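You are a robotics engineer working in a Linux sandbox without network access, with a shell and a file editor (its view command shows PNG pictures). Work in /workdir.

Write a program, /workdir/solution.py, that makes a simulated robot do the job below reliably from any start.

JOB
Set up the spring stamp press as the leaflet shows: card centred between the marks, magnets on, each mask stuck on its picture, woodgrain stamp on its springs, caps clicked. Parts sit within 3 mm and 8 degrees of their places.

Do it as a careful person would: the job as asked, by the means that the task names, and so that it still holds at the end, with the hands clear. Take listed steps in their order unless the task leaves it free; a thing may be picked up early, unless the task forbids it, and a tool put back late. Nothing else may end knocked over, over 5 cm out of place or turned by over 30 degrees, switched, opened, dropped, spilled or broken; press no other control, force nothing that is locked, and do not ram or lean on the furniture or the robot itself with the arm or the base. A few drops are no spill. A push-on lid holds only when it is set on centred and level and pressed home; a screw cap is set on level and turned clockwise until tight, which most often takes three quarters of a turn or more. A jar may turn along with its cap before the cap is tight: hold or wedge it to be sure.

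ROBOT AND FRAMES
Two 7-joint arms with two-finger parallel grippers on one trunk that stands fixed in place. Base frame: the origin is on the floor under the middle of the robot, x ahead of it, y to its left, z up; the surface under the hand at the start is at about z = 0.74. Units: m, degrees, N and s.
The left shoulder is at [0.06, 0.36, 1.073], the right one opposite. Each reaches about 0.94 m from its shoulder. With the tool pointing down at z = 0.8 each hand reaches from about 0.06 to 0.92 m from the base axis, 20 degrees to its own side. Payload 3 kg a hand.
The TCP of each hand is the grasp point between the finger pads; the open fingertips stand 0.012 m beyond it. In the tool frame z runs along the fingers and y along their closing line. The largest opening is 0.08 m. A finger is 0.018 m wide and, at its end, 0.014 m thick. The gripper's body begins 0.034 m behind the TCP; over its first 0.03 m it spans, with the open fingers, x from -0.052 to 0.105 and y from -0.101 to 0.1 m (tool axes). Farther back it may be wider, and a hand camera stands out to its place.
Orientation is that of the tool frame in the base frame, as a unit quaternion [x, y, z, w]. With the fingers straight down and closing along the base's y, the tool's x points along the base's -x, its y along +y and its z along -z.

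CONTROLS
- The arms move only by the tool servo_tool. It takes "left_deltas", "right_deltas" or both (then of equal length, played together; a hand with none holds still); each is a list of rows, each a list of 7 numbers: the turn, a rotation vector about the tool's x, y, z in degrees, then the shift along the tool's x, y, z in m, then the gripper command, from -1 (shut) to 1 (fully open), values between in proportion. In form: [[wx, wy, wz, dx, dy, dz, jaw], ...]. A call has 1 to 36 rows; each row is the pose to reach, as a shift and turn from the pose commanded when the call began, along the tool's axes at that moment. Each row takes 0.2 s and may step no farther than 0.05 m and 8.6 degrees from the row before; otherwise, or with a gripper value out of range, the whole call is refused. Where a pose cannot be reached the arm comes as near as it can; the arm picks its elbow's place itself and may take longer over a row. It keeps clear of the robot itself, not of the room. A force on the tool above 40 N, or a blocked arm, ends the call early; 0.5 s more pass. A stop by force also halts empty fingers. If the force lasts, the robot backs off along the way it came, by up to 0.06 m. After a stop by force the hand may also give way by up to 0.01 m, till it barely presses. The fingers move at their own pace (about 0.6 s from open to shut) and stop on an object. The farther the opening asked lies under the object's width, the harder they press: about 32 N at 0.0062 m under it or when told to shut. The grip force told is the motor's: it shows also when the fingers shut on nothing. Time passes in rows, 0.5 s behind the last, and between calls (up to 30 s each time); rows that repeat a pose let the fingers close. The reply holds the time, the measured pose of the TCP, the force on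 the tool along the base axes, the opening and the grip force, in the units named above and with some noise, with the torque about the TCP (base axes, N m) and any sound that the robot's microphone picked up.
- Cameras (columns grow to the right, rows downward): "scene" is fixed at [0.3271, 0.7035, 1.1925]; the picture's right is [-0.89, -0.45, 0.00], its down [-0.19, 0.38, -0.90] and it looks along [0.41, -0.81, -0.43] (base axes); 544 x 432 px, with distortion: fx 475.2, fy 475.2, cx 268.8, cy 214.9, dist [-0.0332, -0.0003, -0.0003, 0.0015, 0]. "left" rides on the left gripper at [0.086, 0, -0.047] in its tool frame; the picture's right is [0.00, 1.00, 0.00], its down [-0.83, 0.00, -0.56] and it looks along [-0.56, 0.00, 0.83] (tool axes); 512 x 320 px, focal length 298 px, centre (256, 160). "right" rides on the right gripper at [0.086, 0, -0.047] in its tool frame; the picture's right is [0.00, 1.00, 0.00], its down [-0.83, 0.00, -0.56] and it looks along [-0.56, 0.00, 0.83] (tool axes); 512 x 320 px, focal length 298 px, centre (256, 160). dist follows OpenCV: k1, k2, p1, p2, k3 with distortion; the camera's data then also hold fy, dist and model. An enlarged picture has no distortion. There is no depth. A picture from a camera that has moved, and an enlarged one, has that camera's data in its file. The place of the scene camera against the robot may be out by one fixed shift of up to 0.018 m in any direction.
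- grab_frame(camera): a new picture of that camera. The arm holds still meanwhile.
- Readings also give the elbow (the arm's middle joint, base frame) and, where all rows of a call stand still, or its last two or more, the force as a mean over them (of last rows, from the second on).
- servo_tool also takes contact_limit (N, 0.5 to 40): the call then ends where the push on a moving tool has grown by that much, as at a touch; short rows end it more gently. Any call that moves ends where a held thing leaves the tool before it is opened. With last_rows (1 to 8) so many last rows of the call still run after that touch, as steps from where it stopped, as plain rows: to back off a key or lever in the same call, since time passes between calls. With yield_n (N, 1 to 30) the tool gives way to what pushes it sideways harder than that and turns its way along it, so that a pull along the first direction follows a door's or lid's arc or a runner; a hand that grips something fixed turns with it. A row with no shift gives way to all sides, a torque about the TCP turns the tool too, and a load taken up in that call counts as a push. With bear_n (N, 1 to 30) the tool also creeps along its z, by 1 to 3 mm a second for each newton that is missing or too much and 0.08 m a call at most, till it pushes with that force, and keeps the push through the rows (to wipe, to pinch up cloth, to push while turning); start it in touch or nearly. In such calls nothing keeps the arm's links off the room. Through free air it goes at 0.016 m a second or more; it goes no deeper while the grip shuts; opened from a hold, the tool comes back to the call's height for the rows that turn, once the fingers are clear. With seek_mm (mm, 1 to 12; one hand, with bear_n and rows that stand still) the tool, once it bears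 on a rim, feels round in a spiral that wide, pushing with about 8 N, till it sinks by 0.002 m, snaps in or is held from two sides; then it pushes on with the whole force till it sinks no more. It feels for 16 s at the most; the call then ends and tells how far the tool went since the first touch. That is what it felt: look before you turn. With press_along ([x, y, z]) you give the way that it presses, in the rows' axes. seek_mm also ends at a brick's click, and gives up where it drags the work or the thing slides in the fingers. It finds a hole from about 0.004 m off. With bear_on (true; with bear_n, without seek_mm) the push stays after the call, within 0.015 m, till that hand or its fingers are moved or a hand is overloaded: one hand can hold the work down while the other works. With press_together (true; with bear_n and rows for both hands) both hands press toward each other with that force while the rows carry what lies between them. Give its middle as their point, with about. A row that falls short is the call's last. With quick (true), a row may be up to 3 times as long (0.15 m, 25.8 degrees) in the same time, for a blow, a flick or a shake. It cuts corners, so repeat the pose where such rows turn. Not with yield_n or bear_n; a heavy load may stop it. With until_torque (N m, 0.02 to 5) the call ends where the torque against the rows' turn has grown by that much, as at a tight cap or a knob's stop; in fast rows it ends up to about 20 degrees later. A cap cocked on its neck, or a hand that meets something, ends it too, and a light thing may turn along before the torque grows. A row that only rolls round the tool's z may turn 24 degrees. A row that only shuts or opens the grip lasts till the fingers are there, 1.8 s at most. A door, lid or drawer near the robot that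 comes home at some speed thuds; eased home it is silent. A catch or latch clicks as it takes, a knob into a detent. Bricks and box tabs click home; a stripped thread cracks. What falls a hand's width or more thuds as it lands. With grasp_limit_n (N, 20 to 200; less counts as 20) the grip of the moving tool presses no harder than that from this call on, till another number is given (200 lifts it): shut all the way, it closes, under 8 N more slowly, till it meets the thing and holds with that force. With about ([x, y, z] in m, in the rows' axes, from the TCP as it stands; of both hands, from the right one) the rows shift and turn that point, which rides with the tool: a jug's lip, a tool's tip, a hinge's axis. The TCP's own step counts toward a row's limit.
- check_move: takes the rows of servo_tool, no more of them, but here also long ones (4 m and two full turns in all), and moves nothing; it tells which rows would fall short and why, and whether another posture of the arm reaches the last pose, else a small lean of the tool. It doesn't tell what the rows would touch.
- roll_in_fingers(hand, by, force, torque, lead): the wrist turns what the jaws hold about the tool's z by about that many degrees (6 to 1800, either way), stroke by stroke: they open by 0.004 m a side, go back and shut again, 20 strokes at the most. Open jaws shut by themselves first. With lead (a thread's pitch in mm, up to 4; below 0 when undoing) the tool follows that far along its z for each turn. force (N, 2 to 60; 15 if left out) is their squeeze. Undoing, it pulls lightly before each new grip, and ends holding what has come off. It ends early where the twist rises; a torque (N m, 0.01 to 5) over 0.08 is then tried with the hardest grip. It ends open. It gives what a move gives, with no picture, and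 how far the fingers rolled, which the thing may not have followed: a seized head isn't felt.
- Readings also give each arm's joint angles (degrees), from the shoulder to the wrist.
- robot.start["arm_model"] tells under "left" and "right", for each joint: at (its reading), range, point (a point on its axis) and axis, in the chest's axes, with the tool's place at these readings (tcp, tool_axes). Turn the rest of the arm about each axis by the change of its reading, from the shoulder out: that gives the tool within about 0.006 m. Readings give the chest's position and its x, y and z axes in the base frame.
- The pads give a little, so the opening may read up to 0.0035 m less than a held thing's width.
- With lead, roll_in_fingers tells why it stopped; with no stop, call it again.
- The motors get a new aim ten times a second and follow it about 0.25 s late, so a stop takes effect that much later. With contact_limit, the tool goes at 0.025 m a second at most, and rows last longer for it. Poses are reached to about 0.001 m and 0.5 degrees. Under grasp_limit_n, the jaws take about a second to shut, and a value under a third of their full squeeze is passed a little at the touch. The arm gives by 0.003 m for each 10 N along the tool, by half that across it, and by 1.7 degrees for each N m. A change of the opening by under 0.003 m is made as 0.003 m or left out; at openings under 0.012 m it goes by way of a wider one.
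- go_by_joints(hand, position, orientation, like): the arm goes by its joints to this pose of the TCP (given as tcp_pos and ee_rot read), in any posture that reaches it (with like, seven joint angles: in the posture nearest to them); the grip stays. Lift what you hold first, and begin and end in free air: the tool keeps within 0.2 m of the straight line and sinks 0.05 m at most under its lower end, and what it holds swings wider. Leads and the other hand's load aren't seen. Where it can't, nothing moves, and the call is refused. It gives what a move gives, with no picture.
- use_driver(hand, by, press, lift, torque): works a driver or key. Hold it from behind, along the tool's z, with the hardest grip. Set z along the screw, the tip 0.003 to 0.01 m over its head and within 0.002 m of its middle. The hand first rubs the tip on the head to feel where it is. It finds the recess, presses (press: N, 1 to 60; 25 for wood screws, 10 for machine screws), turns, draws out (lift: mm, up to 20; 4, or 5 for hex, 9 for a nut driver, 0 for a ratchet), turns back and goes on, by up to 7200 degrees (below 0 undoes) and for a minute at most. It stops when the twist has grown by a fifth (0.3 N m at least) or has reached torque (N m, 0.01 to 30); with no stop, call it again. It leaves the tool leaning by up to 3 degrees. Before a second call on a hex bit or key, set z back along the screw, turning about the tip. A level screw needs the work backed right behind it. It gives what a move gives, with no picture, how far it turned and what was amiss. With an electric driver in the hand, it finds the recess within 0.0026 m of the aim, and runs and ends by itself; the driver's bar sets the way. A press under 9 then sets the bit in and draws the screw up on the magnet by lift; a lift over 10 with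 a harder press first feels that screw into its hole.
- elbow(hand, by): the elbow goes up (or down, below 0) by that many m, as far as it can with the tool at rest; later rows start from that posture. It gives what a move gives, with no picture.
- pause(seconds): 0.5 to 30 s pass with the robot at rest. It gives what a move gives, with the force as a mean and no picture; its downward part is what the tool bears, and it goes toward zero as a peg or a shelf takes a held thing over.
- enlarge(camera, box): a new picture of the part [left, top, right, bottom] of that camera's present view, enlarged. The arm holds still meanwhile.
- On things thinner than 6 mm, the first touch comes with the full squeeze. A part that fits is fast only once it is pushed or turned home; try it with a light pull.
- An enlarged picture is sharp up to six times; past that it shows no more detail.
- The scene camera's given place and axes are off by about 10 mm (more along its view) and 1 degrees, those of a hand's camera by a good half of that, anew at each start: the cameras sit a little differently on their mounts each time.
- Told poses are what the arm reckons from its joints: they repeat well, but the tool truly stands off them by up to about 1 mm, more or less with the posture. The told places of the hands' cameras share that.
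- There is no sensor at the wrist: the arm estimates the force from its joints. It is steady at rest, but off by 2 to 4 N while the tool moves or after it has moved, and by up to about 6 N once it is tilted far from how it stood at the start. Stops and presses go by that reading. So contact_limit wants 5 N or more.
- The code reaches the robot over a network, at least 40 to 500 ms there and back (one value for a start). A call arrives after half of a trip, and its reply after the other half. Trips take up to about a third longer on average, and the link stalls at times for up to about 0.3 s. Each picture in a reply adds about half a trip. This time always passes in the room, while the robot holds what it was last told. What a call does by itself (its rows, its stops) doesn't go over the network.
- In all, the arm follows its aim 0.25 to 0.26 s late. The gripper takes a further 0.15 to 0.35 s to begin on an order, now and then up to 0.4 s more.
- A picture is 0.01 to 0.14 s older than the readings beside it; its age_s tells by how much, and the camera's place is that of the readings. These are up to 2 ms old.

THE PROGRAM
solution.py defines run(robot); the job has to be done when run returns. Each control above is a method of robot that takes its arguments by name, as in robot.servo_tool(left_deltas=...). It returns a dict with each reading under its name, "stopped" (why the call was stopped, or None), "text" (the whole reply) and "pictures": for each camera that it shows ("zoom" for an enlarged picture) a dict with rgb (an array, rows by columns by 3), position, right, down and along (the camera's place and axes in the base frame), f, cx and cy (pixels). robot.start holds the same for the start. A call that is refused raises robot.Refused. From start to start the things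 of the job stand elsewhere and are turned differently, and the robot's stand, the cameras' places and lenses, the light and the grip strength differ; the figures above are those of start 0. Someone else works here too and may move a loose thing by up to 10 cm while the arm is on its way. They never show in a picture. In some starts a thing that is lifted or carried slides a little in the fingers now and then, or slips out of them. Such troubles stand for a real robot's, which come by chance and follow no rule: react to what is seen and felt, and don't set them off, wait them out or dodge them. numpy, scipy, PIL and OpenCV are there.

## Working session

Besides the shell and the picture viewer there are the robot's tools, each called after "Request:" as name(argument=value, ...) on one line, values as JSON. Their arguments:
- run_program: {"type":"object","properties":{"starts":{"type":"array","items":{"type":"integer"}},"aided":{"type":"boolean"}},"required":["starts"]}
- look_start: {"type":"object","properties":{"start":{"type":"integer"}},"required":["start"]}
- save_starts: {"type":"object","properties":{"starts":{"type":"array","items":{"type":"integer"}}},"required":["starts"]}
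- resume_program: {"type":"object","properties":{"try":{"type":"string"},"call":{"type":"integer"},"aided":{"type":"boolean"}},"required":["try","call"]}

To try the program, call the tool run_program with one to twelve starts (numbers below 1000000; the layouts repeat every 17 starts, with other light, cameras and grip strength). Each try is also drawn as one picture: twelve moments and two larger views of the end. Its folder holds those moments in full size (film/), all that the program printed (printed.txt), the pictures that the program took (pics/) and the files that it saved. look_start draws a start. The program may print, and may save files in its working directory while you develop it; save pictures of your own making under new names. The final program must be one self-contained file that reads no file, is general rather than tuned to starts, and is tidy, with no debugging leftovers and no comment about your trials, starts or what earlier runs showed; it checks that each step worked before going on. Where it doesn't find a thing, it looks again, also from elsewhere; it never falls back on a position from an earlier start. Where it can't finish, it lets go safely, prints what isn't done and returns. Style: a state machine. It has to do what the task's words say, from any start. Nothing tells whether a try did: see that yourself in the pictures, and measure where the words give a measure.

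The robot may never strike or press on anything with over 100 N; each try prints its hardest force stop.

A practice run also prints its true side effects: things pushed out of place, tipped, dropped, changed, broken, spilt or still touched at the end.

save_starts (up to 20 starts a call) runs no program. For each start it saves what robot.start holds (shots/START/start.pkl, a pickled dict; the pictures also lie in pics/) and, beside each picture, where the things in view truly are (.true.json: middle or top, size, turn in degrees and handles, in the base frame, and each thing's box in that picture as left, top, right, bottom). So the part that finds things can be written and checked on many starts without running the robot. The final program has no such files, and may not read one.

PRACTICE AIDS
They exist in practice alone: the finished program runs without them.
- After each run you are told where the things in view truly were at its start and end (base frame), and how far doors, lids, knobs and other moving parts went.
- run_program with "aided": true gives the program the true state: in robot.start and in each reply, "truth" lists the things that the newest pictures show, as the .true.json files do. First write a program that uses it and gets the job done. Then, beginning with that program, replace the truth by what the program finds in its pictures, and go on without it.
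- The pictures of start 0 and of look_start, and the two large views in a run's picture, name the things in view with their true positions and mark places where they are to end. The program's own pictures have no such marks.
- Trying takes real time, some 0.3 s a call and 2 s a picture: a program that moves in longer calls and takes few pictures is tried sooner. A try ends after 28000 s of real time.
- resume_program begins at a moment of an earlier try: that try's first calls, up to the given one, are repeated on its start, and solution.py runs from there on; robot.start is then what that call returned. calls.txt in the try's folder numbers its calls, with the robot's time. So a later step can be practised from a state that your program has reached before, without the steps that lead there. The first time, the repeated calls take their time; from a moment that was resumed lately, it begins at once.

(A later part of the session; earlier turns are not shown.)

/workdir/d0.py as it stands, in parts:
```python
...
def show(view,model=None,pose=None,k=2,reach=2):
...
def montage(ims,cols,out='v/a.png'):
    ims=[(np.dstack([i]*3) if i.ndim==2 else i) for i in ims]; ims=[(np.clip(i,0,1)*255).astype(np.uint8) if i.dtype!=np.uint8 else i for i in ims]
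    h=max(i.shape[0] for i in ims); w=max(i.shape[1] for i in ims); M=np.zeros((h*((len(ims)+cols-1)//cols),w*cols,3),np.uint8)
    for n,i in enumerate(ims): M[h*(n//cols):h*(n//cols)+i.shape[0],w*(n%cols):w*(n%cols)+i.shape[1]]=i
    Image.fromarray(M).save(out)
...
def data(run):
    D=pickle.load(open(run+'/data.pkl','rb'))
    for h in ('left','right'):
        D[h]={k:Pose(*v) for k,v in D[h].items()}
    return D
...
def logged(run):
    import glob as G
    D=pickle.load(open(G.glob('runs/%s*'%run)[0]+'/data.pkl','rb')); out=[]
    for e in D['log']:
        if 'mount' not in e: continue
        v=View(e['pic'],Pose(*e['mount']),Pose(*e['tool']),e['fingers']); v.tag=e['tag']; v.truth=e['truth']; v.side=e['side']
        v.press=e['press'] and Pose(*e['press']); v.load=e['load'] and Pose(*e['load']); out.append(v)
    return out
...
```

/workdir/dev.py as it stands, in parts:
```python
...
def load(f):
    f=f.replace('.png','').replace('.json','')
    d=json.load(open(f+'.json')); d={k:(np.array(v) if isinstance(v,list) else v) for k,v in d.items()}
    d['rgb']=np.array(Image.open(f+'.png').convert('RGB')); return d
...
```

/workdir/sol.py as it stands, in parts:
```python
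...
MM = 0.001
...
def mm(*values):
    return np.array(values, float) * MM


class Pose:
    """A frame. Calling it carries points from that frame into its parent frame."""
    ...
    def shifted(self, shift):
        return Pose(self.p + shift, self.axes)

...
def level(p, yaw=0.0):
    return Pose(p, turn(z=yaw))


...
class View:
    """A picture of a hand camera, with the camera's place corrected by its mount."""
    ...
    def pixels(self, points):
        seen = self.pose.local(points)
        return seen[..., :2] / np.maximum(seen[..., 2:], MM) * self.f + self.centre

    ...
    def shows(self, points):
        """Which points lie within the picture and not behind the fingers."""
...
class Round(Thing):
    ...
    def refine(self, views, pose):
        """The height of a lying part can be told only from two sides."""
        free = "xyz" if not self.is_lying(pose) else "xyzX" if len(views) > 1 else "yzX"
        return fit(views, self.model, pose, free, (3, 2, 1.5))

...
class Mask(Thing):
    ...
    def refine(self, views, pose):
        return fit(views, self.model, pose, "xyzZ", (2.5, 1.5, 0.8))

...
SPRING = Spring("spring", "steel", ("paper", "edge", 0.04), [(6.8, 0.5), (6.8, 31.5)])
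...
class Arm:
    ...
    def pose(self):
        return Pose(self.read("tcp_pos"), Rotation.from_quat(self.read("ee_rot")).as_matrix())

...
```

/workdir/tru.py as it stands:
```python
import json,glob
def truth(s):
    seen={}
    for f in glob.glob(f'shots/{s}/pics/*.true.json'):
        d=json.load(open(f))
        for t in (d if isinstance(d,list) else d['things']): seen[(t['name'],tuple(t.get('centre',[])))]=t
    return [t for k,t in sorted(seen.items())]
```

```bash
cd /workdir; grep -n -A60 "find:far spring" runs/046_start29/log.txt | cut -c1-190 | head -60; echo; grep -A22 "find:near spring" runs/046_start32/log.txt | cut -c1-190 | head -24
```

```text
53: 678 #339 find:far spring (588.8 -229.8 752.6 | 0.0 t0.0) err(0.8 1.2 4.6 y0.0 t0/0)
54- 692 #345   pick (591.6 -229.1 743.8 | 0.0 t0.0) err(4.6 0.9 -35.2 y0.0 t0/0) op 0.0137 hand yaw 15 tilt 10 
55- 696 #347   held (-0.2 0.0 0.1 | 0.1 t0.2) err(3.5 1.7 -5.1 y0.0 t0/0) op 0.0137 conf (0.2 -0.4 0.0 | -0.1 t0.0) 1.00
56- 701 #349     feel short 50.6  [0.4, 1.5, 1.4]
57- 701 #349 !! seat:far spring Trouble('the far spring did not go over its post')
58- 706 #353   card (0.6 0.3 1.0 | 0.2 t0.0) press (660.0 13.2 754.4 | -90.3 t0.0) -> carry
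59- 709 #355   held (-0.2 0.0 0.1 | 0.1 t0.2) err(3.5 2.0 -5.2 y0.0 t0/0) op 0.0137 conf (0.3 -0.4 0.0 | -0.0 t0.0) 1.00
60- 713 #357     feel short 50.4  [0.6, -0.5, 1.5]
61- 713 #357 !! seat:far spring Trouble('the far spring did not go over its post')
62- 723 #361     feel short 15.6  [0.5, -0.5, 1.9]
63- 732 #367   check None None card (0.6 0.3 1.0 | 0.2 t0.0) press (660.1 13.2 754.4 | -90.3 t0.0) -> find
64: 747 #379 find:far spring (578.1 -195.2 743.8 | 0.0 t0.0) err(-0.9 -4.2 8.8 y0.0 t0/104)
65- 762 #386 !! pick:far spring Trouble('the fingers did not shut on the spring')
66- 771 #392   check None None card (0.7 0.3 1.0 | 0.2 t0.0) press (660.1 13.4 754.4 | -90.3 t0.0) -> find
67: 796 #407 find:far spring (607.4 -289.6 735.6 | 0.0 t0.0) err(5.4 -6.6 -12.4 y0.0 t0/0)
68- 811 #413   pick (601.3 -282.1 747.1 | 0.0 t0.0) err(-0.7 -0.1 -30.9 y0.0 t0/0) op 0.0133 hand yaw 0 tilt 10 
69- 816 #415   held (0.0 -0.3 -0.1 | -0.0 t0.2) err(0.4 -0.7 -1.4 y0.0 t0/1) op 0.0133 conf (0.5 -0.7 0.0 | -0.0 t0.0) 1.00
70- 825 #419     feel short 0.7  [1.7, -0.7, 3.6]
71- 833 #425   check (0.0 0.0 0.0 | -0.0 t0.0) err(0.2 -0.4 -1.6 y0.0 t0/0) card (0.7 0.3 1.0 | 0.2 t0.0) press (660.2 13.1 754.4 | -90.3 t0.0) -> begin
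72- 836 #428 find:near spring (553.2 -183.8 749.2 | 0.0 t90.0) err(-9.9 5.8 -1.8 y0.0 t90/104)
73- 863 #439     feel short 12.6  [-0.2, 0.7, 1.1]
74- 866 #441 STAND (581.2 -173.1 749.2 | -90.0 t90.0) [-0.03 -1.    0.  ] (429.0 -29.0 747.0 y133.0 t90) (760.0 13.0 768.0 y-45.0 t0) -> find
75- 891 #461 find:near spring (897.0 -114.6 749.2 | -135.0 t90.0) err(121.8 -132.7 -18.8 y0.0 t90/0)
76- 895 #463 !! stand_up:near spring Trouble('no grip on it is within reach and clear of its surroundings')
77- 904 #469   check None None card (0.7 0.3 1.0 | 0.2 t0.0) press (660.3 13.2 754.4 | -90.3 t0.0) -> find
78- 917 #478 find:near spring (865.2 -133.8 745.5 | 0.0 t0.0) err(105.2 -146.8 -6.5 y0.0 t0/0)
79- 917 #478 !! pick:near spring Trouble('no grip on it is within reach and clear of its surroundings')
80- 929 #484   check None None card (0.6 0.3 1.0 | 0.2 t0.0) press (660.0 13.1 754.4 | -90.3 t0.0) -> find
81-1021 #545 !! find:near spring Trouble('it is nowhere to be seen')
82-1029 #551   check None None card (0.6 0.3 1.0 | 0.2 t0.0) press (660.0 13.2 754.4 | -90.3 t0.0) -> finish
83-1038 #555 END real 1961 ['near spring', 'stamp bar', 'far cap', 'near cap'] card 1.0/0 1.0/0 1.0/1 2.0/-1 1.0/0 1.0/0 mag 1.4 0.0

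 686 #392 find:near spring (686.6 -295.9 736.0 | 0.0 t0.0) err(4.6 0.1 -12.0 y0.0 t0/0)
 697 #398   pick (685.8 -296.1 743.3 | 0.0 t0.0) err(3.8 -0.1 -34.7 y0.0 t0/0) op 0.0135 hand yaw -0 tilt -10 
 702 #400   held (-0.0 -0.3 0.4 | 0.0 t0.2) err(3.8 2.3 -4.7 y0.0 t0/0) op 0.0135 conf (-0.3 -0.2 0.0 | 0.1 t0.0) 0.95
 706 #403     feel short 49.8  [0.6, -0.7, -0.3]
 706 #403 !! seat:near spring Trouble('the near spring did not go over its post')
 711 #407   card (-1.3 -0.2 1.0 | 0.6 t0.0) press (661.0 35.4 755.5 | -85.1 t0.0) -> carry
 713 #409   held (-0.0 -0.3 0.4 | 0.0 t0.2) err(3.8 2.3 -4.9 y0.0 t0/0) op 0.0135 conf (-0.2 -0.4 0.0 | 0.0 t0.0) 0.98
 717 #411     feel short 49.8  [0.8, -1.0, 0.0]
 717 #411 !! seat:near spring Trouble('the near spring did not go over its post')
 729 #416     feel short 3.9  [1.1, -1.2, 0.4]
 737 #422   check None None card (-1.2 -0.2 1.0 | 0.6 t0.0) press (661.0 35.9 755.5 | -85.1 t0.0) -> find
 748 #431 find:near spring (682.3 -294.6 745.0 | 0.0 t0.0) err(0.3 1.4 -3.0 y0.0 t0/0)
 759 #437   pick (681.6 -295.6 748.3 | 0.0 t0.0) err(-0.4 -0.6 -29.7 y0.0 t0/0) op 0.0135 hand yaw 0 tilt -10 
 763 #439   held (-0.7 -0.3 -0.1 | -0.2 t0.3) err(-0.4 -0.3 -0.1 y0.0 t0/1) op 0.0135 conf (0.5 -0.0 0.0 | 0.1 t0.0) 0.98
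 771 #442     feel short 0.7  [-0.3, -2.0, 1.8]
 778 #448   check (0.0 0.0 0.0 | 0.0 t0.0) err(-0.7 0.1 -0.5 y0.0 t0/0) card (-1.3 -0.2 1.0 | 0.6 t0.0) press (661.0 35.6 755.5 | -85.1 t0.0) -> begin
 797 #466 AUDIT []
 800 #469 find:stamp bar (663.9 -149.0 755.3 | -92.2 t1.3) err(1.7 0.2 -5.2 y-0.2 t1/0)
 811 #475   pick (662.0 -149.1 760.2 | -91.9 t0.1) err(-1.0 0.8 -30.3 y0.1 t0/0) op 0.0291 hand yaw 28 tilt 0 
 814 #477   held (-0.3 -0.5 0.2 | 0.5 t0.1) err(-0.0 -0.1 -0.6 y0.5 t0/0) op 0.0291 conf (0.1 0.0 0.0 | 0.0 t0.0) 0.86
 820 #479     feel short 0.9  [0.6, -1.2, -0.8]
 826 #485   check (-0.4 0.5 0.1 | -0.4 t0.0) err(-0.7 0.8 -0.6 y-0.6 t0/0) card (-1.3 -0.0 1.0 | 0.6 t0.0) press (660.8 35.4 755.5 | -85.2 t0.0) -> begin
 829 #488 find:far cap (627.3 -291.7 745.4 | 0.0 t0.0) err(0.3 0.3 -2.6 y0.0 t0/0)
 840 #494   pick (626.5 -291.6 747.3 | 0.0 t0.0) err(-0.5 -0.6 -30.7 y0.0 t0/1) op 0.0168 hand yaw -30 tilt 10 
```

```bash
cd /workdir; for k in spring magnet cap; do echo "== $k"; grep -h -A1 "find:.* $k" runs/04[456]_*/log.txt | grep -v '^--' | python3 -c "
import sys,re
o=[]
for l in sys.stdin:
    m=re.search(r'err\(([-\d.]+) ([-\d.]+) ([-\d.]+)',l)
    if not m: continue
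    x,y,z=map(float,m.groups())
    if 'find' in l: f=z
    elif 'pick' in l: o.append('%.0f>%.1f,%.1f,%.1f'%(f,x,y,z+30))
print('  '.join(o))"; done; cat src/30_seeing.py
```

```text
== spring
-2>-0.3,0.0,-0.7  -2>0.2,0.1,-1.0  -5>11.5,39.4,29.3  -1>0.5,-0.0,-2.7  -14>-0.5,-0.1,-2.6  -7>-1.4,-0.2,-1.2  1>0.2,0.9,4.1  -6>-0.7,1.5,-0.1  -1>-1.0,-0.2,-0.2  -11>0.2,-0.2,-0.1  -7>-0.9,1.5,0.5  -7>-0.6,1.9,0.4  -9>0.4,-0.0,0.7  -4>-0.5,-0.4,0.3  0>-0.4,0.5,-0.3  -12>-0.3,0.2,-1.3  -6>-0.4,-0.0,-0.7  -12>0.1,0.8,-0.6  -2>-1.8,0.0,-1.5  -10>0.8,0.2,-3.1  -1>9.7,-40.7,28.2  -0>-2.5,-0.7,0.7  5>4.6,0.9,-5.2  -12>-0.7,-0.1,-0.9  -4>10.0,-42.5,29.2  -8>1.5,-0.5,-1.3  -3>-0.3,-0.4,-1.0  -12>3.8,-0.1,-4.7  -3>-0.4,-0.6,0.3  -11>0.4,0.9,0.6  -9>0.1,1.8,0.3
== magnet
-2>0.3,-0.6,-0.4  -3>-0.4,-1.0,-0.1  -2>-0.8,0.3,-1.5  -2>-0.2,0.5,-1.7  0>-0.6,-0.2,-0.8  -4>-0.7,0.4,-1.2  -2>-0.1,0.2,-1.3  1>-0.5,0.1,-1.8  -2>0.3,-0.2,-2.0  -2>-0.3,0.1,-1.2  -4>0.3,-0.1,-2.4  -4>-1.3,-0.2,-1.1  -1>-1.6,-0.3,-0.1  -3>-0.8,0.5,-0.5  -2>1.1,0.2,-2.7  -2>0.7,1.0,-2.5  -0>-0.4,0.7,-1.6  -4>0.3,0.2,-1.9  -0>-0.6,-0.0,-2.1  -4>-0.3,0.7,-2.2  0>-0.4,-1.6,-2.1  -3>-1.1,0.2,-1.3  1>-0.0,0.3,-1.5  -1>-0.1,0.8,-1.4  -3>0.6,-0.8,-1.3  -3>-1.3,-0.1,-1.5  -3>-0.3,1.3,-1.1  1>-0.4,-0.4,-0.7  2>-1.6,-0.3,0.1  -3>0.4,-0.0,-1.2  -3>-0.7,-0.5,-1.6  -4>0.6,0.2,-1.2  -3>-1.2,0.6,-0.3  -3>0.3,-0.4,-2.2  -3>1.3,-0.0,-1.1  -2>-0.4,1.5,-0.5  -2>0.5,1.2,-0.5  -1>0.1,0.4,-1.2  -2>-0.1,2.1,-0.9  -2>-1.3,0.0,0.0  -2>-0.5,0.3,-0.8  -1>-0.6,0.5,-0.6  -2>-0.8,0.4,-1.3  -3>0.3,0.6,-1.1  -3>0.2,1.0,-1.0  -2>-0.2,-0.4,-2.2  -2>0.6,-0.5,-2.6  -3>0.5,-0.8,-1.5  -3>0.1,-0.7,-1.0  0>-0.1,-0.2,-0.6  -0>0.2,0.1,-0.4  0>-1.4,0.0,-0.6  -2>-0.6,-0.6,-1.2  0>0.1,0.4,-1.8  -3>0.0,-0.5,-1.9  -1>-0.4,-0.7,-1.2  1>0.0,0.3,-0.5  -3>-1.0,0.2,-0.4  -2>-0.2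,-0.5,0.0  1>-0.1,-0.6,-0.9  1>-0.7,-0.4,-1.1  -2>1.1,1.7,-0.3  -2>-0.7,1.4,0.0
== cap
-4>0.3,-0.0,-2.1  -4>0.4,-0.2,-1.7  -5>0.5,-0.5,-2.2  -5>0.5,-1.0,-2.2  -1>0.1,0.3,-2.7  -4>-0.5,0.9,-3.6  -3>-0.3,1.0,-1.1  -3>-0.5,0.2,-1.3  -3>1.0,-0.0,0.0  -3>-0.4,-0.2,0.6  0>0.4,0.4,-0.3  -3>0.2,1.0,-0.1  -4>1.2,0.9,-3.0  2>-0.5,-1.1,-0.8  -4>0.9,0.2,-2.8  -1>-1.0,-0.0,-1.2  -4>-1.0,-0.0,-1.1  -3>0.6,-0.4,-1.0  -3>-0.4,0.3,0.2  -3>-0.5,-0.6,-0.7  -3>0.2,0.4,-1.9  0>-0.0,0.7,0.2  -3>0.3,1.3,-0.5  1>0.1,1.1,-0.3
# ---------------------------------------------------------------- pictures

def ramp(value, low, high):
    return np.clip((value - low) / (high - low), 0, 1)


def filtered(image, operation, size):
    return cv2.morphologyEx(image, operation, np.ones((size, size), np.uint8))


def low(r, g, b):
    return np.minimum(np.minimum(r, g), b)


def high(r, g, b):
    return np.maximum(np.maximum(r, g), b)


def grey(*rgb):
    return ramp((low(*rgb) + 0.05) / (high(*rgb) + 0.05), 0.67, 0.85)


def steel(*rgb):
    rough = filtered(np.log(low(*rgb) + 0.1), cv2.MORPH_GRADIENT, 3)
    return grey(*rgb) * ramp(rough, 0.05, 0.3)


FEATURES = {
    "white": low,
    "steel": steel,
    "black": lambda r, g, b: grey(r, g, b) * ramp(-high(r, g, b), -0.47, -0.37),
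    "dark": lambda r, g, b: -np.log(high(r, g, b) + 0.05),
    "paper": lambda r, g, b: 2 * low(r, g, b) - high(r, g, b),
    "pale": lambda r, g, b: (np.minimum(r, b) + 0.02) / (high(r, g, b) + 0.02),
    "lines": lambda r, g, b: ramp(filtered(np.minimum(r, b), cv2.MORPH_TOPHAT, 7), 0.02, 0.2),
    "gold": lambda r, g, b: np.minimum(r, 1.3 * g) - b,
    "ochre": lambda r, g, b: (np.minimum(r, 1.3 * g) - b) / (r + 0.1),
    "yellow": lambda r, g, b: ramp((np.minimum(r, 1.3 * g) - b) / (r + 0.1), 0.4, 0.55),
    "red": lambda r, g, b: (r - g - abs(g - b)) / (r + 0.15),
    "scarlet": lambda r, g, b: ramp((r - g - abs(g - b)) / (r + 0.15), 0.2, 0.45),
    "blue": lambda r, g, b: b - 0.75 * r,
    "azure": lambda r, g, b: ramp((b - r) / (b + 0.05), 0.12, 0.22),
    "sky": lambda r, g, b: ramp(np.minimum(b - r, 3 * (b - g)), 0.06, 0.14) * ramp(g, 0.3, 0.44),
}


def sample(image, pixels):
    grid = pixels.reshape(len(pixels), -1, 2).astype(np.float32)
    values = cv2.remap(image, grid[..., 0], grid[..., 1], cv2.INTER_LINEAR)
    return values.reshape(pixels.shape[:-1] + image.shape[2:])


class View:
    """A picture of a hand camera, with the camera's place corrected by its mount."""

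    def __init__(self, picture, mount, tool=Pose(), fingers=()):
        self.tool, self.fingers = tool, fingers
        axes = np.c_[picture["right"], picture["down"], picture["along"]]
        self.told = Pose(picture["position"], Rotation.from_matrix(axes).as_matrix())
        self.pose = self.told * mount
        self.f = picture["f"]
        self.centre = np.array([picture["cx"], picture["cy"]]) - 0.5
        self.rgb = np.asarray(picture["rgb"], np.float32) / 255
        self.size = np.array(self.rgb.shape[1::-1])
        self.features = {"colour": self.rgb}

    def feature(self, name):
        if name not in self.features:
            self.features[name] = FEATURES[name](*cv2.split(self.rgb))
        return self.features[name]

    def blobs(self, name, point, narrowest):
        """Makes a feature solid and drops what is narrower (mm) at that point; names the result."""
        size = max(3, round(narrowest * MM * self.scale(point))) | 1
        if (name, size) not in self.features:
            image = (self.feature(name) > 0.5).astype(np.float32)
            image = filtered(image, cv2.MORPH_CLOSE, size // 3 | 1)
            self.features[name, size] = filtered(image, cv2.MORPH_OPEN, size)
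        return name, size

    def pixels(self, points):
        seen = self.pose.local(points)
        return seen[..., :2] / np.maximum(seen[..., 2:], MM) * self.f + self.centre

    def inside(self, pixels, margin=0):
        return ((pixels >= margin) & (pixels <= self.size - 1 - margin)).all(-1)

    def shows(self, points):
        """Which points lie within the picture and not behind the fingers."""
        shown = self.inside(self.pixels(points), 3)
        eye = self.tool.local(self.pose.p)
        rays = self.tool.local(points) - eye + 1e-9
        for corners in self.fingers:
            first, last = np.sort([(corner - eye) / rays for corner in corners], axis=0)
            shown &= first.max(-1) > np.minimum(last.min(-1), 1)
        return shown

    def rays(self, pixels):
        flat = (np.asarray(pixels, float) - self.centre) / self.f
        return np.concatenate([flat, np.ones_like(flat[..., :1])], -1) @ self.pose.axes.T

    def at_height(self, pixels, z):
        rays = self.rays(pixels)
        return self.pose.p + rays * (z - self.pose.p[2]) / rays[..., 2:]

    def scale(self, point):
        """Pixels to the metre at that point."""
        return self.f / np.maximum(self.pose.local(point)[..., 2], 10 * MM)

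    def plan(self, feature, frame, grid):
        """A feature as it would look from above, on a grid of points of that frame."""
        return sample(self.feature(feature), self.pixels(frame(grid)))


def square(half, step):
    """A grid of points round the origin: x grows with the column and y with the row."""
    ticks = np.arange(-round(half / step), round(half / step) + 1) * step
    x, y = np.meshgrid(ticks, ticks)
    return np.dstack([x, y, np.zeros_like(x)])


def drawn(chains, half, step, filled=True):
    """Outlines drawn on the grid that square() gives."""
    middle = round(half / step)
    canvas = np.zeros((2 * middle + 1,) * 2, np.uint8)
    for chain in chains:
        corners = [np.round((chain[:, :2] / step + middle) * 16).astype(np.int32)]
        if filled:
            cv2.fillPoly(canvas, corners, 255, cv2.LINE_8, 4)
        else:
            cv2.polylines(canvas, corners, False, 255, 1, cv2.LINE_AA, 4)
    return canvas.astype(np.float32) / 255


def contrast(shape, around):
    """A filter that answers with a shape's mean value less that of the band around it."""
    band = ndimage.maximum_filter(shape, 2 * around + 1) * (1 - shape)
    return shape / shape.sum() - band / band.sum()


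def spinning(kernel):
    """A function that gives the kernel turned to any yaw."""
    middle = (len(kernel) // 2,) * 2
    return lambda yaw: cv2.warpAffine(kernel, cv2.getRotationMatrix2D(middle, -float(yaw), 1),
                                      kernel.shape)


def patches(view, feature, z, narrowest):
    """The middle and the area (square mm) of each patch of a feature, taken to lie at height z."""
    image = view.feature(view.blobs(feature, view.at_height(view.centre, z), narrowest))
    _, _, stats, middles = cv2.connectedComponentsWithStats(image.astype(np.uint8))
    points = view.at_height(middles[1:], z)
    return zip(points, stats[1:, cv2.CC_STAT_AREA] / (view.scale(points) * MM) ** 2)


def scan(view, frame, half, step, yaws, **filters):
    """For each yaw, the pose near a frame in which the filters answer most; the best come first.

    Each filter is named after a feature and is a function that gives the kernel for a yaw.
    """
    grid = square(half, step)
    plans = {name: view.plan(name, frame, grid) for name in filters}
    found = []
    for yaw in yaws:
        answer = sum(cv2.filter2D(plans[name], -1, filters[name](yaw)) for name in filters)
        peak = np.unravel_index(answer.argmax(), answer.shape)
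        found.append((frame * level(grid[peak], yaw), answer[peak]))
    return ranked(found, -np.inf)


def score(finding):
    return finding[1]


def ranked(found, least):
    """Of (pose, score) pairs, the poses that score more than `least`, the best first."""
    return [pose for pose, worth in sorted(found, key=score, reverse=True) if worth > least]


def unlike(poses, count, period=360):
    """The first few of these poses that are turned well away from one another."""
    chosen = []
    for pose in poses:
        turns = [abs(wrap((pose.yaw - other.yaw) * 360 / period)) * period / 360 for other in chosen]
        if len(chosen) < count and min(turns, default=period) > 15:
            chosen.append(pose)
    return chosen


def silhouette(view, pose, solid, length):
    """The outline of a convex solid in a view, as pieces in the solid's own frame."""
    hull = cv2.convexHull(view.pixels(pose(solid)).astype(np.float32), returnPoints=False).ravel()
    return pieces(solid[np.r_[hull, hull[0]]], length)


class Trace:
    """Where a view shows pieces of a thing's outline, sought to both sides of their places.

    An "edge" has more of the feature inside than outside, a "line" is a thin stripe of it
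    and a "change" is a step of either sign.
    """

    def __init__(self, view, pose, reach, outline, feature, kind="edge", least=0.06):
        outline = outline[view.shows(pose(outline)).all(1)]
        self.view, self.sought = view, len(outline)
        self.points, self.normals, self.found = np.zeros((0, 3)), np.zeros((0, 2)), np.zeros((0, 2))
        self.scale = view.scale(pose(outline.mean((0, 1))) if len(outline) else pose.p)
        if not len(outline):
            return
        ends = view.pixels(pose(outline))
        along = ends[:, 1] - ends[:, 0]
        normals = along[:, ::-1] * (1, -1) / (norm(along, axis=1, keepdims=True) + 1e-9)
        width = 2 * max(0.9, self.scale * (0.4 if kind == "line" else 0.15) * MM)
        span, pad = int(2 * max(reach * self.scale, 2)), int(3 * width)
        offsets = np.arange(-span - pad, span + pad + 1) / 2
        feet = ends[:, :1] + along[:, None] * np.linspace(0.1, 0.9, 5)[:, None]
        grid = feet[:, :, None] + normals[:, None, None] * offsets[:, None]
        profile = sample(view.feature(feature), np.clip(grid, 0, view.size - 1)).mean(1)
        order = 2 if kind == "line" else 1
        answer = -ndimage.gaussian_filter1d(profile, width, 1, order) * 2.5 * width ** order
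        if kind == "change":
            answer = norm(answer.reshape(len(ends), len(offsets), -1), axis=2)
        answer, offsets = answer[:, pad:-pad], offsets[pad:-pad]
        k = (answer * (1 - 0.5 * (2 * offsets / span) ** 2))[:, 1:-1].argmax(1) + 1
        rows = np.arange(len(k))
        for _ in range(3):
            k = np.clip(k + np.sign(answer[rows, k + 1] - answer[rows, k - 1]).astype(int)
                        * (np.maximum(answer[rows, k + 1], answer[rows, k - 1]) > answer[rows, k]),
                        1, len(offsets) - 2)
        before, peak, after = (answer[rows, k + side] for side in (-1, 0, 1))
        keep = (peak > least) & (peak >= np.maximum(before, after))
        shift = offsets[k] + (after - before) / (4 * (2 * peak - before - after) + 1e-9)
        self.points, self.normals = outline.mean(1)[keep], normals[keep]
        self.found = (ends.mean(1) + normals * shift[:, None])[keep]

    def misses(self, pose):
        """How far (mm) the outline in that pose lies from what was found."""
        off = self.view.pixels(pose(self.points)) - self.found
        return (off * self.normals).sum(1) / self.scale / MM


def misses(traces, pose):
    return np.concatenate([[], *(trace.misses(pose) for trace in traces)])


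def traced(views, model, pose, reach):
    return [Trace(view, pose, reach * MM, *part) for view in views for part in model(view, pose)]


def share_near(traces, pose, within):
    near = sum((abs(t.misses(pose)) < max(within, 0.7 / t.scale / MM)).sum() for t in traces)
    return near / max(sum(trace.sought for trace in traces), 8)


def support(view, model, pose, within=0.7):
    """The share of a model's edges that a view shows within so many mm of their places."""
    return share_near(traced([view], model, pose, 2 * within), pose, within)


def fit(views, model, pose, free, reaches, within=0.5, damping=0.02):
    """Refines a pose by a model's edges; also tells what share of them bear the result out.

    `free` names what may change: x, y, z for shifts and X, Y, Z for turns, in the thing's axes.
    """
    chosen = np.eye(6)[["xyzXYZ".index(name) for name in free]]
    for reach in reaches:
        traces = traced(views, model, pose, reach)
        if len(misses(traces, pose)) < 2 * len(free):
            return pose, 0.0
        step = least_squares(lambda v: np.r_[misses(traces, pose.nudged(v @ chosen)), damping * v],
                             np.zeros(len(free)), loss="cauchy", f_scale=max(0.3, reach / 4),
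                             xtol=1e-3, max_nfev=25).x
        pose = pose.nudged(step @ chosen)
    return pose, share_near(traces, pose, within)
```

```bash
cd /workdir; cat d0.py; cat > t53.py <<'E'
from d0 import *
ims=[]
for run in ('046_start29','046_start32','046_start20'):
    L=logged(run)
    P=[i for i,(e,v) in enumerate(L) if e['tag'].startswith('pick') and 'spring' in e['tag']][:(2 if '32' in run else 1)][-1]
    for e,v in (L[P-1],L[P],L[P+1]):
        ims.append(cv2.resize((v.rgb*255).astype(np.uint8),(512,320)))
cv2.imwrite('v/a.png',np.vstack([np.hstack(ims[i:i+3]) for i in (0,3,6)])[...,::-1])
E
python3 t53.py
```

```text
from sol import *
import sol,pickle,time,json,glob
from PIL import Image
from dev import load
from tru import truth
np.set_printoptions(precision=4,suppress=True,linewidth=200)
def show(view,model=None,pose=None,k=2,reach=2):
    im=cv2.resize((view.rgb*255).astype(np.uint8),None,fx=k,fy=k,interpolation=cv2.INTER_CUBIC)
    for m,p in ([(model,pose)] if callable(model) else model or []):
        if p is None: continue
        for part in m(view,p):
            t=Trace(view,p,reach*MM,*part)
            for e in view.pixels(p(part[0])):
                e=np.clip((e+.5)*k-.5,-5000,5000); cv2.line(im,tuple(np.round(e[0]*16).astype(int)),tuple(np.round(e[1]*16).astype(int)),(255,0,255),1,cv2.LINE_AA,4)
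            for q in t.found: cv2.circle(im,tuple(np.round(((q+.5)*k-.5)*16).astype(int)),16,(0,255,0),-1,cv2.LINE_AA,4)
    return im
def montage(ims,cols,out='v/a.png'):
    ims=[(np.dstack([i]*3) if i.ndim==2 else i) for i in ims]; ims=[(np.clip(i,0,1)*255).astype(np.uint8) if i.dtype!=np.uint8 else i for i in ims]
    h=max(i.shape[0] for i in ims); w=max(i.shape[1] for i in ims); M=np.zeros((h*((len(ims)+cols-1)//cols),w*cols,3),np.uint8)
    for n,i in enumerate(ims): M[h*(n//cols):h*(n//cols)+i.shape[0],w*(n%cols):w*(n%cols)+i.shape[1]]=i
    Image.fromarray(M).save(out)
def fmt(p): return 'None' if p is None else '(%.1f %.1f %.1f | %.1f t%.1f)'%(*(p.p*1e3),p.yaw,p.tilt)
def data(run):
    D=pickle.load(open(run+'/data.pkl','rb'))
    for h in ('left','right'):
        D[h]={k:Pose(*v) for k,v in D[h].items()}
    return D
def views(D,tag,side=None):
    return [View(e['pic'],D[e['side']]['mount']) for e in D['log'] if e['tag'].startswith(tag) and side in (None,e['side'])]
def runs(): return sorted(set(f[:-9] for f in glob.glob('runs/009*/data.pkl')+glob.glob('runs/010*/data.pkl')),key=lambda r:int(r.split('start')[1]))
def logged(run):
    import glob as G
    D=pickle.load(open(G.glob('runs/%s*'%run)[0]+'/data.pkl','rb')); out=[]
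    for e in D['log']:
        if 'mount' not in e: continue
        v=View(e['pic'],Pose(*e['mount']),Pose(*e['tool']),e['fingers']); v.tag=e['tag']; v.truth=e['truth']; v.side=e['side']
        v.press=e['press'] and Pose(*e['press']); v.load=e['load'] and Pose(*e['load']); out.append(v)
    return out
def tagged(V,t): return [v for v in V if v.tag.startswith(t)]
class _U(pickle.Unpickler):
    def persistent_load(s,i):
        return None if i[0]=='robot' else getattr(sol,i[1]) if i[0]=='class' else {t.name:t for t in (CARD,BAR,MAGNET,SPRING,CAP,*MASKS)}[i[1]]
def states(run,name=''):
    for f in sorted(glob.glob('runs/%s/st/*%s'%(run,name)),key=lambda f:int(f.split('/')[-1].split('_')[0])):
        J=Job.__new__(Job); J.__dict__.update(_U(open(f,'rb')).load()[0]); J.file=f.split('/')[-1]; yield JTraceback (most recent call last):
  File "/workdir/t53.py", line 5, in <module>
    P=[i for i,(e,v) in enumerate(L) if e['tag'].startswith('pick') and 'spring' in e['tag']][:(2 if '32' in run else 1)][-1]
               ^^^^^
TypeError: cannot unpack non-iterable View object
```

```bash
cd /workdir; cat > t53.py <<'E'
from d0 import *
ims=[]
for run in ('046_start29','046_start32','046_start20'):
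    L=logged(run)
    P=[i for i,v in enumerate(L) if v.tag.startswith('pick') and 'spring' in v.tag][:(2 if '32' in run else 1)][-1]
    for v in (L[P-1],L[P],L[P+1]):
        T=[level(np.array(t['centre'])-mm(0,0,16)) for t in v.truth if 'coil' in t['name']]
        ims.append(cv2.resize(show(v,[(SPRING.model,t) for t in T],1),(512,320)))
montage(ims,3)
E
python3 t53.py
```

```text
(no output)
```

View /workdir/v/a.png

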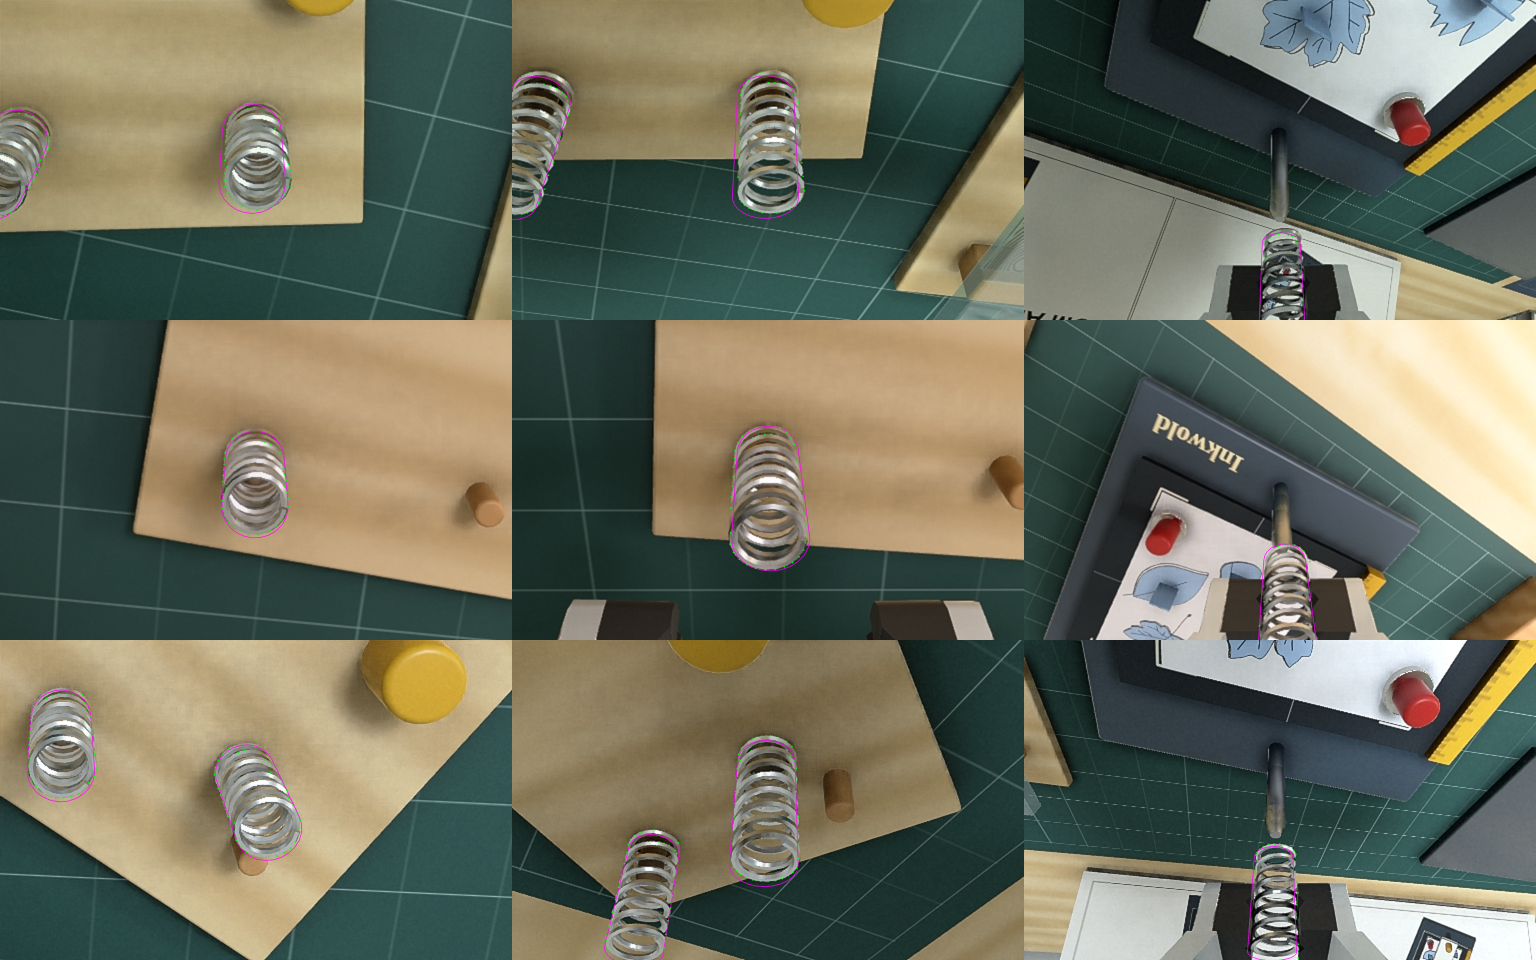

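```bash
cd /workdir; cat > t54.py <<'E'
from d0 import *
import sys
C=[]
for d in sorted(glob.glob('runs/04[1456]_start*')+glob.glob('runs/039_start*')):
    try: D=pickle.load(open(d+'/data.pkl','rb'))
    except Exception as e: continue
    L=[]
    for e in D['log']:
        if 'mount' not in e or 'spring' not in e['tag']: continue
        L.append(e)
    for i,e in enumerate(L):
        if e['tag'].startswith('pick') and L[i-1]['tag'].startswith('find') and e['truth']:
            C.append((d[5:],L[i-1],e,L[i+1] if i+1<len(L) else None))
pickle.dump(C,open('springs.pkl','wb')); print(len(C))
E
python3 t54.py; cat > t55.py <<'E'
from d0 import *
def V(e):
    v=View(e['pic'],Pose(*e['mount']),Pose(*e['tool']),e['fingers']); v.truth=e['truth']; return v
def cases():
    for name,a,b,c in pickle.load(open('springs.pkl','rb')):
        a,b=V(a),V(b); T=[t for t in b.truth if 'coil' in t['name'] and t.get('tilt',0)<10]
        if not T: continue
        t=min(T,key=lambda t:norm(b.pixels(np.array(t['centre']))-b.size/2)); t=level(np.array(t['centre'])-mm(0,0,16))
        if norm(b.pixels(t(SPRING.middle))-b.size/2)>120 or not a.shows(t(SPRING.middle)): continue
        yield name,a,b,t,c
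if __name__=='__main__':
  for name,a,b,t,c in cases():
    sa=(t.p-a.pose.p)/norm(t.p-a.pose.p); sb=(t.p-b.pose.p)/norm(t.p-b.pose.p)
    R=[SPRING.refine([a,b],t.shifted(sa*d*MM)) for d in range(-12,13,3)]
    print(name,'par %.0f'%np.degrees(np.arccos(sa@sb)),' '.join('%.0f:%.2f'%((p.p-t.p)[2]*1e3,s) for p,s in R))
E
python3 t55.py
```

```text
49
039_start0 par 26 9:0.55 3:0.54 3:0.55 -1:0.79 -1:0.78 -1:0.79 -1:0.79 -8:0.61 -8:0.61
039_start0 par 22 -1:0.86 -1:0.84 -1:0.84 -1:0.84 -1:0.84 -1:0.84 -1:0.84 -1:0.86 -9:0.56
039_start5 par 28 12:0.33 5:0.60 0:0.82 0:0.82 0:0.82 0:0.82 -7:0.62 -7:0.62 -8:0.62
039_start5 par 11 -0:0.85 -0:0.86 -0:0.86 -0:0.86 -0:0.86 -0:0.86 -0:0.86 -13:0.56 -13:0.56
039_start9 par 28 5:0.59 5:0.59 5:0.60 -0:0.89 -0:0.89 -0:0.89 -0:0.85 -7:0.51 -10:0.50
039_start9 par 26 1:0.64 -1:0.95 -1:0.95 -1:0.95 -1:0.95 -1:0.95 -5:0.49 -6:0.46 -8:0.44
041_start2 par 29 3:0.68 3:0.68 -1:0.94 -1:0.94 -1:0.94 -1:0.94 -1:0.96 -7:0.47 -13:0.45
041_start2 par 35 12:0.37 -1:0.81 -1:0.80 -1:0.81 -1:0.80 -1:0.81 -1:0.81 -9:0.54 -9:0.50
041_start3 par 46 12:0.38 8:0.42 -1:0.88 -1:0.89 -1:0.89 -1:0.89 -1:0.89 -8:0.44 -11:0.40
041_start3 par 32 1:0.65 1:0.59 1:0.66 -1:0.95 -1:0.95 -1:0.95 -1:0.95 -1:0.96 -8:0.53
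041_start3 par 12 4:0.61 0:0.78 -0:0.90 -0:0.90 -0:0.90 -0:0.90 -0:0.90 -0:0.90 -0:0.90
041_start8 par 21 7:0.54 2:0.70 -3:0.84 -3:0.84 -3:0.84 -3:0.81 -3:0.81 -3:0.84 -10:0.55
041_start8 par 43 4:0.44 4:0.41 3:0.60 3:0.61 -1:0.90 -1:0.90 -1:0.90 -8:0.42 -10:0.36
041_start8 par 33 7:0.56 7:0.57 2:0.69 -1:0.88 -1:0.88 -1:0.89 -1:0.88 -9:0.55 -9:0.53
041_start8 par 4 -0:0.82 -0:0.82 -0:0.84 -0:0.82 -0:0.82 -0:0.82 -0:0.82 -0:0.82 -0:0.82
041_start8 par 22 8:0.53 4:0.64 -0:0.66 -0:0.66 -1:0.66 -1:0.66 -1:0.66 -1:0.66 -10:0.35
044_start4 par 6 -1:0.84 -1:0.81 -1:0.81 -1:0.81 -1:0.81 -1:0.84 -1:0.81 -1:0.81 -1:0.81
044_start4 par 9 -8:0.70 -5:0.55 -5:0.56 -5:0.54 -5:0.57 -5:0.54 -5:0.55 -16:0.59 -15:0.59
044_start4 par 34 2:0.47 3:0.61 -1:0.93 -1:0.93 -1:0.93 -1:0.93 -1:0.93 -8:0.60 -10:0.46
044_start6 par 21 -1:0.90 -1:0.90 -1:0.90 -1:0.90 -1:0.90 -1:0.90 -1:0.90 -1:0.90 -1:0.89
044_start6 par 19 -2:0.76 -2:0.85 -2:0.93 -2:0.93 -2:0.93 -2:0.93 -2:0.93 -2:0.93 -2:0.93
045_start12 par 32 9:0.53 9:0.52 1:0.65 1:0.65 -3:0.82 -3:0.81 -3:0.81 -3:0.85 -12:0.47
045_start12 par 11 11:0.44 -1:0.68 -1:0.82 -1:0.82 -1:0.82 -1:0.82 -1:0.82 -1:0.82 -1:0.84
045_start15 par 35 14:0.39 4:0.70 4:0.70 -0:0.90 -0:0.90 -0:0.90 -0:0.90 -9:0.50 -10:0.50
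045_start15 par 14 1:0.56 -0:0.89 -0:0.89 -0:0.89 -0:0.89 -0:0.89 -0:0.89 -0:0.89 -0:0.89
045_start2 par 24 -0:0.80 -0:0.80 -0:0.80 -0:0.80 -0:0.80 -0:0.80 -0:0.80 -0:0.80 -11:0.40
045_start2 par 13 4:0.69 -0:0.96 -0:0.97 -0:0.99 -0:0.99 -0:0.99 -5:0.69 -5:0.70 -14:0.60
045_start7 par 35 5:0.55 5:0.56 0:0.81 0:0.81 0:0.81 0:0.81 -6:0.53 -7:0.51 -13:0.44
045_start7 par 14 1:0.60 0:0.86 0:0.85 0:0.86 0:0.88 0:0.88 0:0.86 -11:0.56 -11:0.56
046_start0 par 18 5:0.68 4:0.66 1:0.93 1:0.93 1:0.93 1:0.93 1:0.90 -4:0.78 -11:0.62
046_start0 par 29 9:0.60 4:0.60 4:0.60 0:0.89 0:0.90 0:0.90 0:0.90 -6:0.56 -6:0.57
046_start10 par 14 3:0.68 3:0.68 -0:0.99 -0:0.99 -0:0.99 -0:0.99 -6:0.76 -6:0.80 -6:0.80
046_start10 par 41 11:0.32 4:0.44 4:0.54 -0:0.95 -0:0.95 -0:0.95 -0:0.96 -0:0.95 -9:0.44
046_start2 par 25 7:0.57 7:0.57 -1:0.81 -1:0.81 -1:0.81 -1:0.80 -1:0.80 -1:0.81 -9:0.44
046_start2 par 37 3:0.65 3:0.66 3:0.66 -1:0.96 -1:0.96 -1:0.97 -1:0.97 -8:0.45 -11:0.35
046_start20 par 45 11:0.35 6:0.44 2:0.61 -2:0.94 -2:0.94 -2:0.94 -2:0.94 -7:0.45 -13:0.46
046_start20 par 8 8:0.44 -3:0.72 -3:0.70 -3:0.70 -3:0.70 -3:0.70 -3:0.70 -3:0.71 -3:0.74
046_start28 par 28 8:0.38 8:0.39 -2:0.90 -2:0.90 -2:0.90 -2:0.90 -2:0.90 -2:0.88 -10:0.39
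046_start28 par 11 1:0.86 1:0.86 1:0.86 1:0.86 1:0.86 1:0.86 1:0.86 1:0.86 1:0.86
046_start29 par 22 2:0.64 4:0.68 5:0.70 -1:0.84 -1:0.84 -1:0.85 -1:0.85 -11:0.65 -11:0.65
046_start29 par 36 10:0.42 -1:0.95 -1:0.94 -1:0.95 -1:0.95 -1:0.95 -3:0.60 -4:0.50 -11:0.51
046_start30 par 44 9:0.38 9:0.36 3:0.65 3:0.65 -1:0.91 -1:0.91 -1:0.93 -1:0.93 -10:0.50
046_start30 par 12 -1:0.81 -1:0.82 -1:0.85 -1:0.85 -1:0.85 -1:0.84 -1:0.85 -1:0.86 -1:0.86
046_start32 par 20 6:0.54 2:0.82 -0:0.89 -0:0.89 -0:0.89 -0:0.89 -0:0.89 -7:0.55 -7:0.59
046_start32 par 10 5:0.47 5:0.49 -5:0.61 -5:0.57 -5:0.59 0:0.86 0:0.89 -13:0.53 -13:0.54
046_start32 par 22 0:0.84 0:0.90 0:0.90 0:0.90 0:0.90 0:0.90 0:0.90 0:0.90 -8:0.57
046_start7 par 33 5:0.57 5:0.56 1:0.85 1:0.85 1:0.85 1:0.85 -6:0.55 -10:0.46 -14:0.41
046_start7 par 29 4:0.60 3:0.59 0:0.86 0:0.86 0:0.86 0:0.88 -7:0.55 -7:0.53 -13:0.41
```

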